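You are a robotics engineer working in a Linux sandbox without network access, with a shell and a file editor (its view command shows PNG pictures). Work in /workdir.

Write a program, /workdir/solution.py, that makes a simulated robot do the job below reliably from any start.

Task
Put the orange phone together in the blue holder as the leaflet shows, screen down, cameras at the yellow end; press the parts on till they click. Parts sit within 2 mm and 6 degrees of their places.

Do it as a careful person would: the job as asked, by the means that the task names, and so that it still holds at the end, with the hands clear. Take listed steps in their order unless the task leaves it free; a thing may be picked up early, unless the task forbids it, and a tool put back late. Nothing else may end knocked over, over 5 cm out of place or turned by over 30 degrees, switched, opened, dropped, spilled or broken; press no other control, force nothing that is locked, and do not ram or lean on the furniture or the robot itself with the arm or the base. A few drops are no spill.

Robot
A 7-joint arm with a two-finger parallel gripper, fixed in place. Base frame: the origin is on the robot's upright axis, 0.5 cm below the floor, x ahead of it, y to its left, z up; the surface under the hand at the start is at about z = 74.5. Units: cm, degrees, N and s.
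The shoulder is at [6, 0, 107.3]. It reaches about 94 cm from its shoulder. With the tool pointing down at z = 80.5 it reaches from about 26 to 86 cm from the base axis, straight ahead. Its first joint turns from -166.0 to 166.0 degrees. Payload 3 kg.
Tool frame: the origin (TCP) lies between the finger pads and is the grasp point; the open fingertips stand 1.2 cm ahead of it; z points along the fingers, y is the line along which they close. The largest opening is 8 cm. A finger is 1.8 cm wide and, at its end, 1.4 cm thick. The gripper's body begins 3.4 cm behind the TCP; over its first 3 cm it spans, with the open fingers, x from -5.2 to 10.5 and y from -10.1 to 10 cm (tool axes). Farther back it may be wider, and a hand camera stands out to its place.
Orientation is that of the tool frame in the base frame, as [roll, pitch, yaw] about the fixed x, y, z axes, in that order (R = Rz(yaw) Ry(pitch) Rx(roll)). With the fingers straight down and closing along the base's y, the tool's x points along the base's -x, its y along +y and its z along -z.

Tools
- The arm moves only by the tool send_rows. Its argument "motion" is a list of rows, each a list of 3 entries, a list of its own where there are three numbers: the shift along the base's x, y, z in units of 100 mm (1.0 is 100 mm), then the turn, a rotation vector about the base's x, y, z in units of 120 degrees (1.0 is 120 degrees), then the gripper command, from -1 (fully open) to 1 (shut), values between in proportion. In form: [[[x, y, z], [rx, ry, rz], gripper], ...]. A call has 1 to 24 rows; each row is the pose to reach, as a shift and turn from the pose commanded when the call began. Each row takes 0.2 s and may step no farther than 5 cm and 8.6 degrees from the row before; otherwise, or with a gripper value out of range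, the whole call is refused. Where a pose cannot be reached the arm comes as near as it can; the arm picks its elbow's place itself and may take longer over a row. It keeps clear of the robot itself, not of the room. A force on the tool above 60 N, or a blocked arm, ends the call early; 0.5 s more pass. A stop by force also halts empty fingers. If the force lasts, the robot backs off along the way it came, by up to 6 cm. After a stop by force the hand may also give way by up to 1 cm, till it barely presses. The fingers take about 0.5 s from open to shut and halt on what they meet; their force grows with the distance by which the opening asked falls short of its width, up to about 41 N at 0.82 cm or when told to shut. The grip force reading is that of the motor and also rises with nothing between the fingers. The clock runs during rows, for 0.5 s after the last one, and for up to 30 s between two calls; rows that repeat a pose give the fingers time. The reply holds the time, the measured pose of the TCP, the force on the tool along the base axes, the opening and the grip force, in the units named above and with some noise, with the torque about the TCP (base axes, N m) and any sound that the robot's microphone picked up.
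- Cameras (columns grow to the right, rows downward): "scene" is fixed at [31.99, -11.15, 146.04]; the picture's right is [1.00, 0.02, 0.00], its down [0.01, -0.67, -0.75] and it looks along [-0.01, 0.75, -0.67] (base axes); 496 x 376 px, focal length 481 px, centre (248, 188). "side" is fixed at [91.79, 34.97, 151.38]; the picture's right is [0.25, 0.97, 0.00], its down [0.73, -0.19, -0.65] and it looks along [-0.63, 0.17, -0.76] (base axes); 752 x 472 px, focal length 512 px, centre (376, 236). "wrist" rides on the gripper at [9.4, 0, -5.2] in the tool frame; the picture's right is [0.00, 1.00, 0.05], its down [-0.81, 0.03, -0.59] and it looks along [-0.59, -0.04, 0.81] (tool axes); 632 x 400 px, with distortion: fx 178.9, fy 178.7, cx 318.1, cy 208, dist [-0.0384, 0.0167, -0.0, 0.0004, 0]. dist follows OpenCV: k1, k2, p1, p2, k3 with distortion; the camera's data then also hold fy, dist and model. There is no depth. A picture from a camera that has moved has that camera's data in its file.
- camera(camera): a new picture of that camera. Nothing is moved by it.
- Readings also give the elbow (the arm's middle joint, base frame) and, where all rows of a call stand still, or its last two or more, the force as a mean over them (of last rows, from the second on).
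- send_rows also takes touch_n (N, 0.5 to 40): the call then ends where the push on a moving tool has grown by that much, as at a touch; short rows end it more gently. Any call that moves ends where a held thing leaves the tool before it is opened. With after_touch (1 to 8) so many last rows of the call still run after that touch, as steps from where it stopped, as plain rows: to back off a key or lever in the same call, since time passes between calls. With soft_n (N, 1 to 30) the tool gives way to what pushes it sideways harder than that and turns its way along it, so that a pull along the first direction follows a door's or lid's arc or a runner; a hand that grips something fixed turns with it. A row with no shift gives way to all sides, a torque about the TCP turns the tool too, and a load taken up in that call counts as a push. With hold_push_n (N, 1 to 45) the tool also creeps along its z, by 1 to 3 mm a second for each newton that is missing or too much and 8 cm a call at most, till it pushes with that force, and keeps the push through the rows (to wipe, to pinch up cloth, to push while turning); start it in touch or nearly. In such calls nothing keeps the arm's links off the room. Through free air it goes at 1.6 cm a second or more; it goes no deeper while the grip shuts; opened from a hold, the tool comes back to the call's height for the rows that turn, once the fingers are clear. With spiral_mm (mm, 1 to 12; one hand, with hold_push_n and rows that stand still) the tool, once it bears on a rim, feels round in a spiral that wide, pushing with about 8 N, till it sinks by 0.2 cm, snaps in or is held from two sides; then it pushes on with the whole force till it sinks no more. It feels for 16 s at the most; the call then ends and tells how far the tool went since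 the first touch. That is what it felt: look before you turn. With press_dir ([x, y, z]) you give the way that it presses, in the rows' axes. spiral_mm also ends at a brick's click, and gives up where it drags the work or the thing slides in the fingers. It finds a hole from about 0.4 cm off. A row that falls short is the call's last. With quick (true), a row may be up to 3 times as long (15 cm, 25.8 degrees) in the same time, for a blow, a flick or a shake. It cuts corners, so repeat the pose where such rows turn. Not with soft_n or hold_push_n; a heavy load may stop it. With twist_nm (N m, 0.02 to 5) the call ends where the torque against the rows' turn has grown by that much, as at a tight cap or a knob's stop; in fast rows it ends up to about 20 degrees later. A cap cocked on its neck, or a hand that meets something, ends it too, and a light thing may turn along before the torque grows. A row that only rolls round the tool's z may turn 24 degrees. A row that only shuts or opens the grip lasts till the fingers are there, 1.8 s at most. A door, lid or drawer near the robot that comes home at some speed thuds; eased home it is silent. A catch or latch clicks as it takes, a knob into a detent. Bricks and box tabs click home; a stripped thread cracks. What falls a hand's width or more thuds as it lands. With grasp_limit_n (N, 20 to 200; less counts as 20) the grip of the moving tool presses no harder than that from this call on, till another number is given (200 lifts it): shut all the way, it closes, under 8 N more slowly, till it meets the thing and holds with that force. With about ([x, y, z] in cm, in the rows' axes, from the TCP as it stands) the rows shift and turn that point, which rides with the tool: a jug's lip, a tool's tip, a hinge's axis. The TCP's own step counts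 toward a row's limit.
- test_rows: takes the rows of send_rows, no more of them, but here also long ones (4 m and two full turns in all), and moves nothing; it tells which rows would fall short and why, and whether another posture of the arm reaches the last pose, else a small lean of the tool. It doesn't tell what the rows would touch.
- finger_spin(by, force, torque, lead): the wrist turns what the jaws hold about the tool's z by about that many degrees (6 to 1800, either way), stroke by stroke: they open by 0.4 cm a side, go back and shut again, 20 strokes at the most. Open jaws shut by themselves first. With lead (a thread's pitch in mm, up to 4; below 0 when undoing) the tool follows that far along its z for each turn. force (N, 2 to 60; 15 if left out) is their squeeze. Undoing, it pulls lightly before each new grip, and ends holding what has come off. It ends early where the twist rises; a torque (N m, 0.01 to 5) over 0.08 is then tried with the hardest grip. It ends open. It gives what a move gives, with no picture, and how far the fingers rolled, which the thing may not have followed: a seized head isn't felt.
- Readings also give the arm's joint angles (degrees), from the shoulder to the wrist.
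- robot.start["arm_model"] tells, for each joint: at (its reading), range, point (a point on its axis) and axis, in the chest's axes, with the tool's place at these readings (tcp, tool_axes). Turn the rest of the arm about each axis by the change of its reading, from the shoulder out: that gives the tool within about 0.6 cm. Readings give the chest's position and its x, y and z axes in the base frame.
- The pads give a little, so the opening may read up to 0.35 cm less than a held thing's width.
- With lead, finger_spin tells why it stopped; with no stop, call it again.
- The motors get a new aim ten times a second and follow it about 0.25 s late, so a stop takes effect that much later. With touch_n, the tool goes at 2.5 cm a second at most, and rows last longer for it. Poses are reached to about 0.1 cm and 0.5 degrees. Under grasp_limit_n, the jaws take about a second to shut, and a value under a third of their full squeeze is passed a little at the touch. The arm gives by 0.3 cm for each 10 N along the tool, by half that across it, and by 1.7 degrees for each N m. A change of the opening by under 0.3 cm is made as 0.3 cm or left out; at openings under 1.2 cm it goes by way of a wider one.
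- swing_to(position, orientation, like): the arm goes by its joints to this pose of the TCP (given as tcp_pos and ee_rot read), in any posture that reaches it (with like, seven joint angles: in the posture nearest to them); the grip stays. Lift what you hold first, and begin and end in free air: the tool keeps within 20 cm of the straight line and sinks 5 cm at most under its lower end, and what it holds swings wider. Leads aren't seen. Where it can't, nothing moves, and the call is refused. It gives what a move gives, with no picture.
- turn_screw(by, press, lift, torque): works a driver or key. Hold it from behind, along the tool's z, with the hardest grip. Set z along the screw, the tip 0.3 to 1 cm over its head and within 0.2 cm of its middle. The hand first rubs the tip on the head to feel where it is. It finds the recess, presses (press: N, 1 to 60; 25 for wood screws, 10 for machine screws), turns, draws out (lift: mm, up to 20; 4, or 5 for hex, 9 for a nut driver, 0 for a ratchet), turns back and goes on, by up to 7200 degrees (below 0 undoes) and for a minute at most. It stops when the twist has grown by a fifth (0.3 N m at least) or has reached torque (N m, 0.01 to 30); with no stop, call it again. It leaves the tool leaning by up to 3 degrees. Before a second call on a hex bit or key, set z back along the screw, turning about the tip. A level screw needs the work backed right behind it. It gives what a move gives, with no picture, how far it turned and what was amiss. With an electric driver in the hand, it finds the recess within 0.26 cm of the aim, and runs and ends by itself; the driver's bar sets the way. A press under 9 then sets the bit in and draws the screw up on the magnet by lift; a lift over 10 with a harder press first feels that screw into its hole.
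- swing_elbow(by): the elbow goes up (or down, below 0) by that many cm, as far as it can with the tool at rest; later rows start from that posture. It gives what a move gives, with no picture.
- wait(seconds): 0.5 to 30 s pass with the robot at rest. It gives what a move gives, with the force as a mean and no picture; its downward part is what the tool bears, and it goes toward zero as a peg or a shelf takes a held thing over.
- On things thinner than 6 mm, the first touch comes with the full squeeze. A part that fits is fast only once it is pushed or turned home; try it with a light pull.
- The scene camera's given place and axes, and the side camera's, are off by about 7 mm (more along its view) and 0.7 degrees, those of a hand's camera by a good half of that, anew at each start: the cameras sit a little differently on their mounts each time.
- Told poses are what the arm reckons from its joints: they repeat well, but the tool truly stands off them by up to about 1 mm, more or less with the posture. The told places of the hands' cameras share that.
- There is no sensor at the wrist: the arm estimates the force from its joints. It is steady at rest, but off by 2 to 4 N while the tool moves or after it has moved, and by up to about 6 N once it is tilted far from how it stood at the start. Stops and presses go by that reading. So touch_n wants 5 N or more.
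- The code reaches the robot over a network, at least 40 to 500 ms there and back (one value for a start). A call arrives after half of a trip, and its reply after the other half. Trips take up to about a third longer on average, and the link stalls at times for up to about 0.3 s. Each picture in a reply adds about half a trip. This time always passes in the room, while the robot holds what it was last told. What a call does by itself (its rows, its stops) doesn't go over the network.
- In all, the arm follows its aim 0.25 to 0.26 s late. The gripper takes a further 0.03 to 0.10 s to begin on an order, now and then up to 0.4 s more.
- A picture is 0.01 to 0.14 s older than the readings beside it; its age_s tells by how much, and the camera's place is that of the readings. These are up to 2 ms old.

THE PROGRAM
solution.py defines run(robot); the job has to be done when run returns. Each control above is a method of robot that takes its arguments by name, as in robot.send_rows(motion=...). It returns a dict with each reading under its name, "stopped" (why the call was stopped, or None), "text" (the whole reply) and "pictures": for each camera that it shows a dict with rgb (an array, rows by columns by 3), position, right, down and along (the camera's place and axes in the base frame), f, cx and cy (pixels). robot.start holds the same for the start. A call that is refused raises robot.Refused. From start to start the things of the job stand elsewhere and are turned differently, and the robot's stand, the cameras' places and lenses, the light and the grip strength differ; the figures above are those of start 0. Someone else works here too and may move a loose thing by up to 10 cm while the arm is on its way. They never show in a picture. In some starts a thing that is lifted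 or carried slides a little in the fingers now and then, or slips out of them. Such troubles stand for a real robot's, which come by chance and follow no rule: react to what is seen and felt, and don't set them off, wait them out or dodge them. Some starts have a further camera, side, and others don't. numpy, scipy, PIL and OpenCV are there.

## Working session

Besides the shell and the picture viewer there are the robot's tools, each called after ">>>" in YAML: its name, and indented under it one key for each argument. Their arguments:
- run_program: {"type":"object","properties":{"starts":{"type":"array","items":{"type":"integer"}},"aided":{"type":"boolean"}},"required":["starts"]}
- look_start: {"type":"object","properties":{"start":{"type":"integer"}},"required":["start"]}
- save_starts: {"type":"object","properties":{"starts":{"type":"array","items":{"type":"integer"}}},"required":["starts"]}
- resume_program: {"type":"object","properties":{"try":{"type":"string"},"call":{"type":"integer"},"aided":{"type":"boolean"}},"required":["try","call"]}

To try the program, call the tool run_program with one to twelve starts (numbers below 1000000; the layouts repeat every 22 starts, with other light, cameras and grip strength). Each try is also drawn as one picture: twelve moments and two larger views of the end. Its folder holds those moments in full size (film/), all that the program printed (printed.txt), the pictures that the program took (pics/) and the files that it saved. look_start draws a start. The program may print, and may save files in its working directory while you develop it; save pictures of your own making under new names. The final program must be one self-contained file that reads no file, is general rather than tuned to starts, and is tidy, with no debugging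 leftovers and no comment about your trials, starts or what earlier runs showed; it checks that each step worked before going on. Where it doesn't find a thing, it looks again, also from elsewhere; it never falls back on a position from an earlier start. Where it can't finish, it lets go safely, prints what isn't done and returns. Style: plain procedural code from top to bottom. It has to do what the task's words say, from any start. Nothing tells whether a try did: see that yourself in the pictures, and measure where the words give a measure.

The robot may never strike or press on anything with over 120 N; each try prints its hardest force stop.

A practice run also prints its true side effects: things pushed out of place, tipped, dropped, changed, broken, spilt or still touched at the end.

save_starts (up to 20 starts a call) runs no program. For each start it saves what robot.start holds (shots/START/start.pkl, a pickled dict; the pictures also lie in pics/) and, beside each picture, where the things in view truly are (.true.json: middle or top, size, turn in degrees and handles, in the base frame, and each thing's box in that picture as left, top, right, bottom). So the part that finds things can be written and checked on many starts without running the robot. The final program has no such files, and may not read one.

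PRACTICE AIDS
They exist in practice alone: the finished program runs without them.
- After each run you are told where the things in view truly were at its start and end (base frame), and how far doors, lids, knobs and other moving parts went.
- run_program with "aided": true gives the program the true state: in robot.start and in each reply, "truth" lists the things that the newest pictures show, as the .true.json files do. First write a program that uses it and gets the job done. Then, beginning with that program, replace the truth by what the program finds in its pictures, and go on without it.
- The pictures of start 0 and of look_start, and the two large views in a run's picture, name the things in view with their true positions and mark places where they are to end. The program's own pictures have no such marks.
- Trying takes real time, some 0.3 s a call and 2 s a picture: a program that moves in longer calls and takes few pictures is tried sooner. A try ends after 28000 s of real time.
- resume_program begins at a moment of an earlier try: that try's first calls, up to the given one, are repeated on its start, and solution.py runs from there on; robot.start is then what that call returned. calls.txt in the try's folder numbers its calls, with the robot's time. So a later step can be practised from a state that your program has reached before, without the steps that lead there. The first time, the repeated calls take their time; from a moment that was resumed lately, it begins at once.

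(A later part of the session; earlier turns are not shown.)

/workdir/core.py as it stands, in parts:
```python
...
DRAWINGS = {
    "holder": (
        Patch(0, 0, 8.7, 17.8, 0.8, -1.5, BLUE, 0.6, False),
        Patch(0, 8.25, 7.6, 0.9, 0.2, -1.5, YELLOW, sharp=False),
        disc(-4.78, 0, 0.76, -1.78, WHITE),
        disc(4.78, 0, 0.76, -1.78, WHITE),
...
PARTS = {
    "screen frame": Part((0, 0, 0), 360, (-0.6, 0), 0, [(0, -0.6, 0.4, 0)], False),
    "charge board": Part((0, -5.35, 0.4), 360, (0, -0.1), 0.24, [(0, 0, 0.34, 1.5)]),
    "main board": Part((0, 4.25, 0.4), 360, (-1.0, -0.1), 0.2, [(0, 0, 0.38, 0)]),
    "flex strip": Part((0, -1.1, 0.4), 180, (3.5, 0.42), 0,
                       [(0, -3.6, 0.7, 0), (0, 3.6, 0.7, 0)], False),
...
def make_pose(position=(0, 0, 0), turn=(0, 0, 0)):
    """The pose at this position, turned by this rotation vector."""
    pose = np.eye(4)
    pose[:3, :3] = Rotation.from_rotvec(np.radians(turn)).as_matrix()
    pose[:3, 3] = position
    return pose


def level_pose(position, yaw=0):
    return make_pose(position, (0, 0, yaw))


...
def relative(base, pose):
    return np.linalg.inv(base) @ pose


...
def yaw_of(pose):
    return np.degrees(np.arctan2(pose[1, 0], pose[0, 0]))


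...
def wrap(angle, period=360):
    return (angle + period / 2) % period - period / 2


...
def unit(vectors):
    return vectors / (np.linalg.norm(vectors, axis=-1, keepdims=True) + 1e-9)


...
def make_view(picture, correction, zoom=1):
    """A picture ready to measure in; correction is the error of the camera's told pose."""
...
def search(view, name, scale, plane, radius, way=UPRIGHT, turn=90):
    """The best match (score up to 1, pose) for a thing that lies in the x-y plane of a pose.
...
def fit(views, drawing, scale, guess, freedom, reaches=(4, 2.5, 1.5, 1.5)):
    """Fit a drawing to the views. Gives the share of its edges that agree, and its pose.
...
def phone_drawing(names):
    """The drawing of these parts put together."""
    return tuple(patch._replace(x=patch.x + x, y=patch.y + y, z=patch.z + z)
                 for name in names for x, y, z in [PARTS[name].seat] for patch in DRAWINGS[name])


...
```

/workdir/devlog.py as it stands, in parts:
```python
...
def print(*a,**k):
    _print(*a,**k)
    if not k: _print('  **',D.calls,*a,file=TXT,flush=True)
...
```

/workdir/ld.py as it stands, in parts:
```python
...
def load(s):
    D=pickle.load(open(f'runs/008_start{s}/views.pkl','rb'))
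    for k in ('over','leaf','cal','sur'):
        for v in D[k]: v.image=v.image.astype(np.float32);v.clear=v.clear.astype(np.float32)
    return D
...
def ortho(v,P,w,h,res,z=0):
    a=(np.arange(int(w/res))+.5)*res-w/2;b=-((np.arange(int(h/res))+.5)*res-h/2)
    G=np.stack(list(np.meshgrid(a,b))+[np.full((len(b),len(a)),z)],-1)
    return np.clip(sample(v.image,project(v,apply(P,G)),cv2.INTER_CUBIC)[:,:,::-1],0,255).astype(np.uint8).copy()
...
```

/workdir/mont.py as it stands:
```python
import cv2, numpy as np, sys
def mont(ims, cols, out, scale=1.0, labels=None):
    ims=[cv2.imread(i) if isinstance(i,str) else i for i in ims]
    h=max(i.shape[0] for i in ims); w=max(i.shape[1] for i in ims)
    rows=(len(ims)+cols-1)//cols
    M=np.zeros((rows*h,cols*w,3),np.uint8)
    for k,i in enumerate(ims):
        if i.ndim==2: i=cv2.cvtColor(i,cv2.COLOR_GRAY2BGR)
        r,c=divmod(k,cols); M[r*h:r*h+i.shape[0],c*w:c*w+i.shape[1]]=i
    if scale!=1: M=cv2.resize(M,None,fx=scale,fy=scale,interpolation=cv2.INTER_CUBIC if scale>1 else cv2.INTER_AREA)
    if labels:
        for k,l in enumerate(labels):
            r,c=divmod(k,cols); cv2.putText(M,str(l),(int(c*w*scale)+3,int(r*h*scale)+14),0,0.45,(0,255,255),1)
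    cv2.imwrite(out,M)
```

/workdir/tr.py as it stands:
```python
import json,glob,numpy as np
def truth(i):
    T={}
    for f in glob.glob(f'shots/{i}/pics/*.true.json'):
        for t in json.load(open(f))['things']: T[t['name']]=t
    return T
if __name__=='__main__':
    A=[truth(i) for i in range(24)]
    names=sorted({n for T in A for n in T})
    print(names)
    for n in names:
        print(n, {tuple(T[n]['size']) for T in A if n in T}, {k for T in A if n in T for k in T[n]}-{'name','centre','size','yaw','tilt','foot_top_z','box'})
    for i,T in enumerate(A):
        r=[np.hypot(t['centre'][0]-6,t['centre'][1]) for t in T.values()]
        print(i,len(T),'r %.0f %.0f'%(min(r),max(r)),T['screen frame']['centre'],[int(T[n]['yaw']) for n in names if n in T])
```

```bash
cd /workdir && cat > hid2.py <<'E'
from ld import *
import json,glob,sys
from PIL import Image
F={}
for l in open('end83.txt'):
    n,*f=map(float,l.split('|')[0].split());F[int(n)]=level_pose(f[:3],f[3])
S={5023:1.064,5027:1.072,5030:0.949,5036:1.069}
names=list(PARTS)[:13]
ims=[];labs=[]
for n,s in S.items():
    P=F[n];V=[]
    for j in sorted(glob.glob(f'runs/083_start{n}/pics/*_wrist.json'),key=lambda s:int(s.split('/')[-1].split('_')[0])):
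        d=json.load(open(j));c=np.array(d['position']);t=P[:3,3]
        if np.linalg.norm(c-t)>19 or unit(t-c)@d['along']<0.8: continue
        v=make_view(dict(d,rgb=np.array(Image.open(j[:-4]+'png').convert('RGB'))),np.eye(4));v.k=j.split('/')[-1].split('_')[0]
        im=ortho(v,P,5,10,0.1,0.5).astype(float)
        v.orange=((im[...,2]>1.5*im[...,1])&(im[...,2]>2.5*im[...,0])).mean()
        V.append(v)
    i=next(i for i,v in enumerate(V) if v.orange>0.7)
    for v in V[i-2:i]:
        best=None
        for dx in (-.6,-.3,0,.3,.6):
            for dy in (-.6,-.3,0,.3,.6):
                r=fit([v],phone_drawing(names),s,P@make_pose((dx,dy,-0.33)),(.5,.5,.5,1,1,1))
                if best is None or r[0]>best[0]: best=r
        sh,ph=best
        line=f'{n} {v.k} share {sh:.2f}'
        for name in ('earpiece','small camera','vibration motor','heat spreader'):
            seat=ph@make_pose(s*np.array(PARTS[name].seat))
            q,p=max((fit([v],DRAWINGS[name],s,seat@level_pose((0,0,0),a),(.3,.3,.001,.001,.001,15),(2.5,2,1.5,1.5)) for a in (-5,0,5)),key=first)
            m=relative(seat,p)
            line+=f' | {name[:5]} {10*np.hypot(*m[:2,3]):.1f}mm {wrap(yaw_of(m),PARTS[name].period):.1f}d q{q:.2f}'
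        print(line,flush=True)
    ims.append(ortho(v,ph,7.5,15.5,0.02,1.0*s));labs.append(f'{n} {v.k}')
mont(ims,4,'hid_all.png',labels=labs)
E
time python hid2.py
```

```text
5023 803 share 0.51 | earpi 0.6mm -3.3d q0.70 | small 1.2mm 4.5d q0.39 | vibra 0.4mm 0.4d q1.00 | heat  1.4mm -2.2d q0.72
5023 805 share 0.45 | earpi 0.3mm -0.2d q0.72 | small 2.1mm 5.1d q0.37 | vibra 0.2mm 0.2d q1.00 | heat  2.0mm -3.0d q0.81
5027 869 share 0.59 | earpi 0.3mm 2.1d q0.87 | small 2.2mm -0.8d q0.41 | vibra 0.4mm 0.2d q1.00 | heat  1.3mm 1.2d q0.74
5027 871 share 0.56 | earpi 0.4mm 0.2d q0.86 | small 1.8mm -7.4d q0.43 | vibra 0.2mm 0.2d q1.00 | heat  1.1mm -0.2d q0.81
5030 881 share 0.62 | earpi 1.1mm -1.2d q0.83 | small 3.2mm -2.7d q0.47 | vibra 0.5mm -0.5d q1.00 | heat  2.7mm -4.3d q0.60
5030 883 share 0.60 | earpi 1.3mm -0.7d q0.83 | small 1.3mm -1.0d q0.51 | vibra 0.2mm 0.4d q1.00 | heat  2.2mm -3.1d q0.67
5036 882 share 0.34 | earpi 0.4mm 3.2d q0.70 | small 1.0mm 8.0d q0.34 | vibra 0.4mm -0.0d q0.19 | heat  0.2mm -1.9d q0.71
5036 884 share 0.34 | earpi 0.7mm -1.7d q0.66 | small 1.4mm -1.9d q0.51 | vibra 0.6mm -0.0d q0.28 | heat  0.8mm -0.1d q0.67
real	0m19.590s
user	0m19.547s
sys	0m0.231s
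```

View /workdir/hid_all.png

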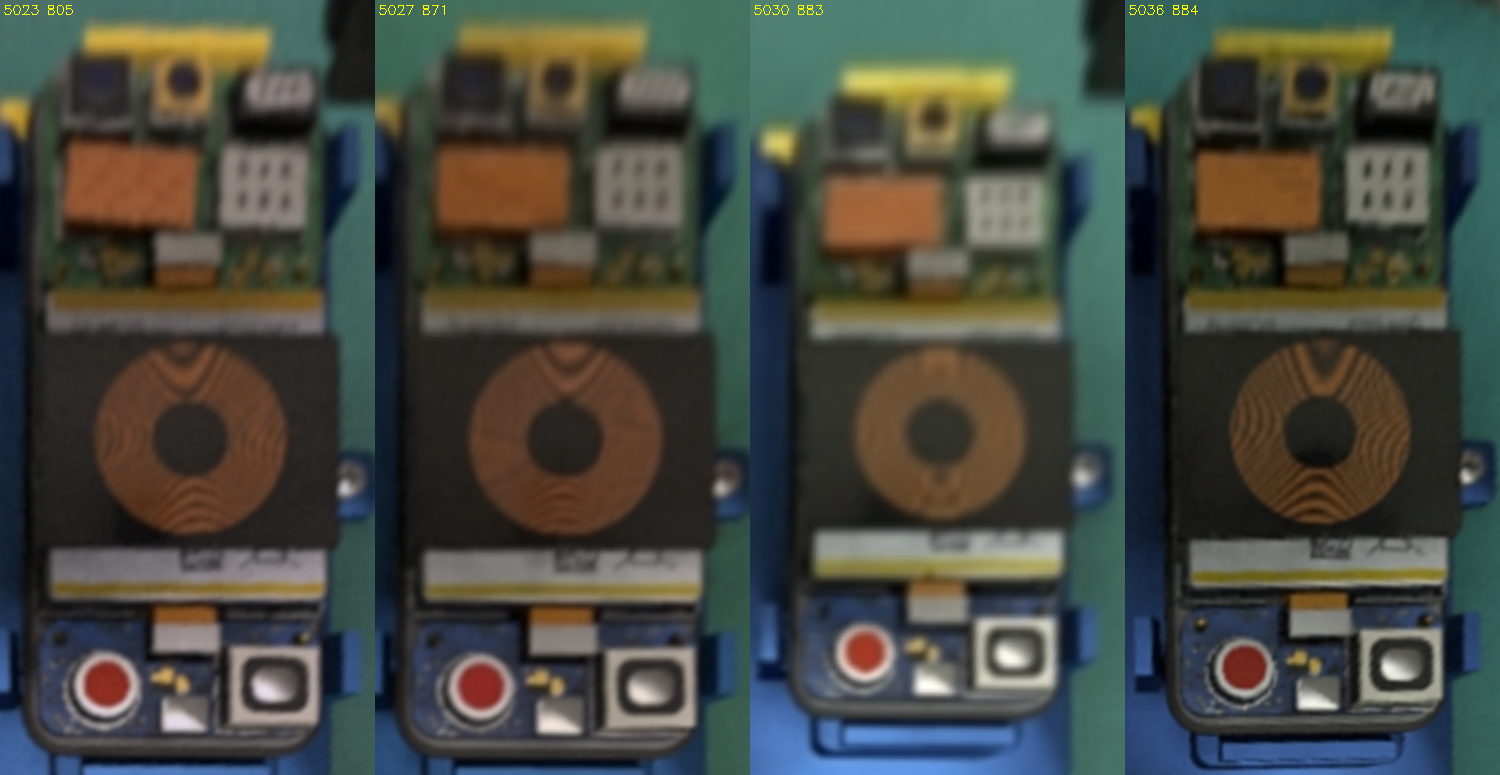

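```bash
cd /workdir && cat > hid3.py <<'E'
from ld import *
import json,glob,sys
from PIL import Image
F={}
for l in open('end83.txt'):
    n,*f=map(float,l.split('|')[0].split());F[int(n)]=level_pose(f[:3],f[3])
S={5023:1.064,5027:1.072,5030:0.949,5016:1.059,5017:1.008,5019:.927,5021:.967,5025:1.066,5034:1.033,5036:1.069}
ims=[];labs=[]
for n,s in S.items():
    P=F[n]@make_pose((0,0,-0.33));V=[]
    seat=P@make_pose(s*np.array(PARTS['small camera'].seat))
    for j in sorted(glob.glob(f'runs/083_start{n}/pics/*_wrist.json'),key=lambda s:int(s.split('/')[-1].split('_')[0]))[-14:]:
        d=json.load(open(j));c=np.array(d['position']);t=seat[:3,3]
        if np.linalg.norm(c-t)>14 or unit(t-c)@d['along']<0.8: continue
        v=make_view(dict(d,rgb=np.array(Image.open(j[:-4]+'png').convert('RGB'))),np.eye(4));v.k=j.split('/')[-1].split('_')[0]
        v.sc,v.p=search(v,'small camera',s,seat,1.0,turn=15);v.steep=-unit(t-c)[2]
        V.append(v)
    V=[v for v in V if v.sc>0.5]
    for v in V[-2:]:
        q,p=max((fit([v],DRAWINGS['small camera'],s,v.p@level_pose((0,0,0),a),(.3,.3,.001,.001,.001,15),(2.5,2,1.5,1.5)) for a in (-5,0,5)),key=first)
        ph=level_pose(p[:3,3],yaw_of(P))@make_pose(-s*np.array(PARTS['small camera'].seat))
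        sh,pl=fit([v],DRAWINGS['large camera'],s,ph@make_pose(s*np.array(PARTS['large camera'].seat)),(.3,.3,.001,.001,.001,2),(3,2,1.5,1.5))
        s2,ps=fit([v],phone_drawing(['back shell','fingerprint reader']),s,ph,(.3,.3,.3,.3,.3,.5),(5,3,2,1.5))
        off=relative(ph@make_pose(s*np.array(PARTS['large camera'].seat)),pl)[:2,3]
        st=ps@make_pose(s*np.array(PARTS['small camera'].seat))
        q2,p2=fit([v],DRAWINGS['small camera'],s,search(v,'small camera',s,st,0.6,turn=15)[1],(.3,.3,.001,.001,.001,15),(2.5,2,1.5,1.5))
        m=relative(st,p2)
        print(f'{n} {v.k} score {v.sc:.2f} q {q:.2f} | vs large cam {(-10*off).round(1)} (q {sh:.2f}) | vs shell {(10*m[:2,3]).round(1)} {wrap(yaw_of(m),90):.1f} deg (q {s2:.2f})',flush=True)
    if V: ims.append(ortho(v,ps@make_pose((-.9*s,5.3*s,0)),4.5,3.2,0.015,1.1*s));labs.append(f'{n} {v.k}')
mont(ims,5,'hid_cam.png',labels=labs)
E
time python hid3.py
```

```text
5023 915 score 0.52 q 0.21 | vs large cam [-0.4  1.1] (q 0.14) | vs shell [-1.2 -0.6] 9.8 deg (q 0.21)
5023 917 score 0.51 q 0.21 | vs large cam [ 0.9 -0.2] (q 0.11) | vs shell [0.3 0.1] -10.0 deg (q 0.18)
5027 990 score 0.54 q 0.22 | vs large cam [-0.8  0.5] (q 0.19) | vs shell [-1.  -0.1] 10.0 deg (q 0.27)
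5027 992 score 0.54 q 0.24 | vs large cam [ 0.3 -0.4] (q 0.14) | vs shell [1.5 0.1] 10.0 deg (q 0.21)
5030 964 score 0.86 q 0.39 | vs large cam [0.1 0.1] (q 0.53) | vs shell [-0.3  0.5] -0.2 deg (q 0.84)
5030 966 score 0.81 q 0.41 | vs large cam [ 1.  -0.5] (q 0.50) | vs shell [0.1 0.5] 1.7 deg (q 0.66)
5016 1010 score 0.88 q 0.46 | vs large cam [-0.2  0.2] (q 0.64) | vs shell [-0.1  0.6] -3.9 deg (q 0.72)
5016 1012 score 0.88 q 0.43 | vs large cam [-0.4  0. ] (q 0.56) | vs shell [0.8 0.8] 5.3 deg (q 0.68)
5017 957 score 0.55 q 0.21 | vs large cam [0.7 0.8] (q 0.30) | vs shell [-3.   3.3] 9.9 deg (q 0.65)
5017 959 score 0.51 q 0.22 | vs large cam [0.2 0.9] (q 0.25) | vs shell [-1.4  2.1] -0.1 deg (q 0.20)
5019 1062 score 0.56 q 0.28 | vs large cam [-0.3  0.4] (q 0.21) | vs shell [-2.5  3.4] -0.0 deg (q 0.58)
5019 1064 score 0.51 q 0.26 | vs large cam [0.  1.1] (q 0.12) | vs shell [ 1.6 -0.7] -10.0 deg (q 0.25)
5021 892 score 0.84 q 0.39 | vs large cam [-0.5  0.3] (q 0.47) | vs shell [-0.4  0.4] 0.9 deg (q 0.71)
5021 894 score 0.84 q 0.46 | vs large cam [ 0.  -0.1] (q 0.56) | vs shell [0.2 0.6] -3.7 deg (q 0.67)
5025 948 score 0.78 q 0.39 | vs large cam [-0.8 -1. ] (q 0.47) | vs shell [-0.   0.8] -1.6 deg (q 0.69)
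5025 981 score 0.54 q 0.26 | vs large cam [-0.   1.3] (q 0.21) | vs shell [-0.9 -1.1] 10.0 deg (q 0.16)
5034 902 score 0.89 q 0.42 | vs large cam [0.1 0.4] (q 0.57) | vs shell [-0.6  0.6] -2.7 deg (q 0.72)
5034 904 score 0.89 q 0.41 | vs large cam [0.5 0.3] (q 0.57) | vs shell [-0.2  0.6] 9.0 deg (q 0.64)
5036 975 score 0.83 q 0.37 | vs large cam [-0.9  0.1] (q 0.33) | vs shell [0.1 0.8] -4.1 deg (q 0.21)
5036 977 score 0.80 q 0.34 | vs large cam [-0.7 -0.5] (q 0.50) | vs shell [1.5 1.2] 7.1 deg (q 0.56)
real	0m5.778s
user	0m5.824s
sys	0m0.104s
```

View /workdir/hid_cam.png

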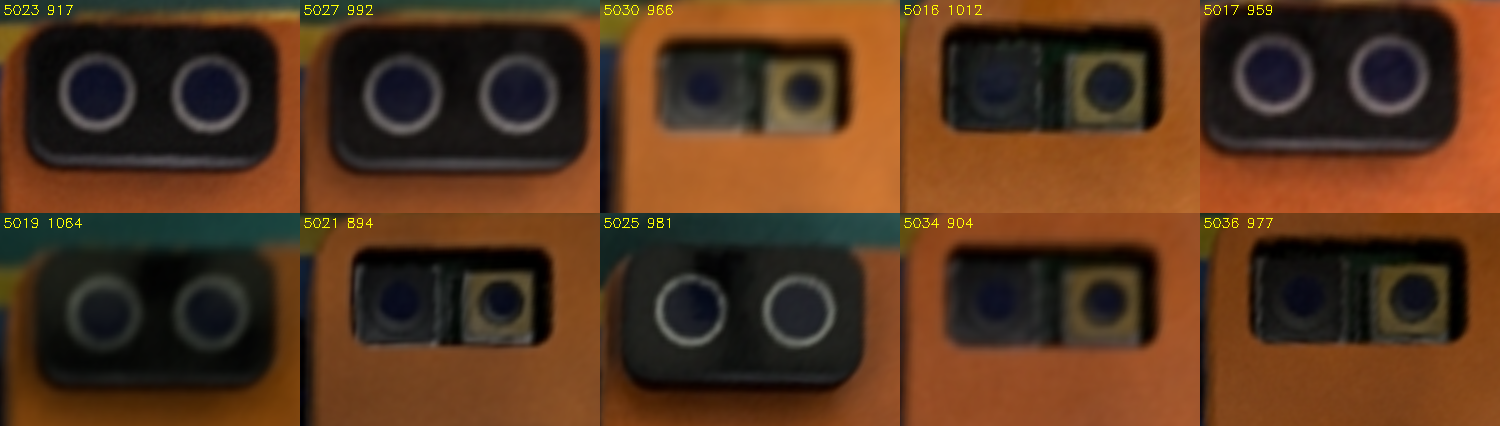

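```bash
cd /workdir && sed -i 's/v.sc>0.5\]/v.sc>0.7]/' hid3.py && python hid3.py | head -8; cmp solution.py final_083.py && cmp solution.py runs/083_start5023/solution.py && echo unchanged
```

```text
5023 884 score 0.83 q 0.39 | vs large cam [-0.6  0.1] (q 0.44) | vs shell [-0.3  0.7] -4.0 deg (q 0.53)
5023 886 score 0.85 q 0.41 | vs large cam [0.3 0. ] (q 0.42) | vs shell [0.9 0.9] 1.0 deg (q 0.57)
5027 954 score 0.85 q 0.41 | vs large cam [-0.4 -0.2] (q 0.38) | vs shell [-0.5  0.5] -4.7 deg (q 0.71)
5027 956 score 0.84 q 0.33 | vs large cam [ 0.5 -0.1] (q 0.59) | vs shell [0.7 0.7] 0.3 deg (q 0.64)
5030 964 score 0.86 q 0.39 | vs large cam [0.1 0.1] (q 0.53) | vs shell [-0.3  0.5] -0.2 deg (q 0.84)
5030 966 score 0.81 q 0.41 | vs large cam [ 1.  -0.5] (q 0.50) | vs shell [0.1 0.5] 1.7 deg (q 0.66)
5016 1010 score 0.88 q 0.46 | vs large cam [-0.2  0.2] (q 0.64) | vs shell [-0.1  0.6] -3.9 deg (q 0.72)
5016 1012 score 0.88 q 0.43 | vs large cam [-0.4  0. ] (q 0.56) | vs shell [0.8 0.8] 5.3 deg (q 0.68)
unchangedTraceback (most recent call last):
  File "/workdir/hid3.py", line 28, in <module>
    print(f'{n} {v.k} score {v.sc:.2f} q {q:.2f} | vs large cam {(-10*off).round(1)} (q {sh:.2f}) | vs shell {(10*m[:2,3]).round(1)} {wrap(yaw_of(m),90):.1f} deg (q {s2:.2f})',flush=True)
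    ~~~~~^^^^^^^^^^^^^^^^^^^^^^^^^^^^^^^^^^^^^^^^^^^^^^^^^^^^^^^^^^^^^^^^^^^^^^^^^^^^^^^^^^^^^^^^^^^^^^^^^^^^^^^^^^^^^^^^^^^^^^^^^^^^^^^^^^^^^^^^^^^^^^^^^^^^^^^^^^^^^^^^^^^^^^^^^^^^^^^^^^
BrokenPipeError: [Errno 32] Broken pipe
Exception ignored on flushing sys.stdout:
BrokenPipeError: [Errno 32] Broken pipe
```

View /workdir/hid_cam.png

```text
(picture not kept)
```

```bash
cd /workdir && sed -i 's/hid_cam.png/hid_cam2.png/' hid3.py && python hid3.py > hid3.txt; wc -l hid3.txt
```

```text
20 hid3.txt
```

View /workdir/hid_cam2.png

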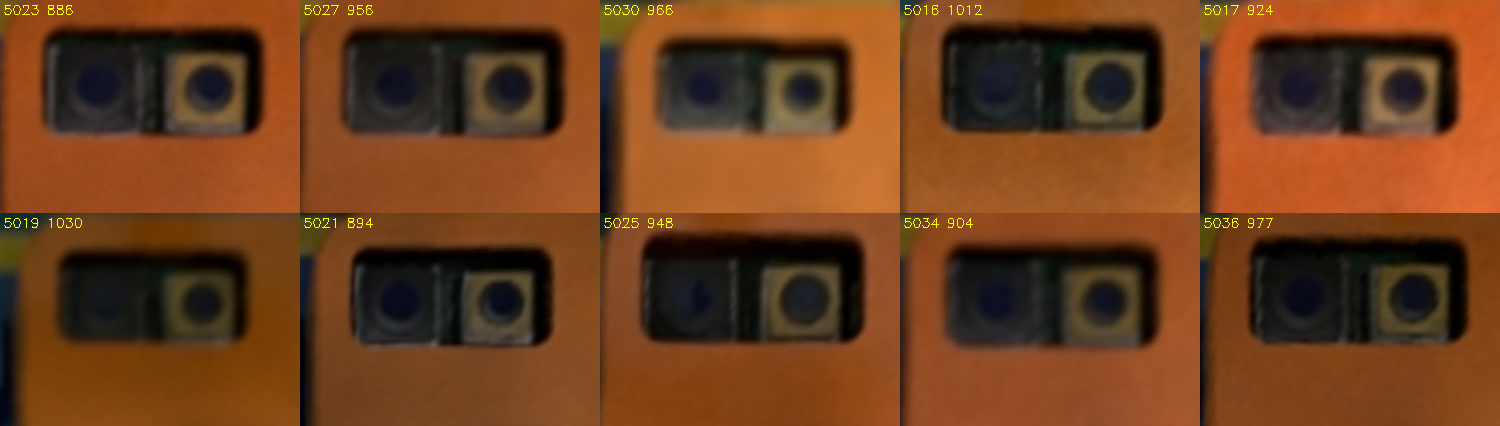

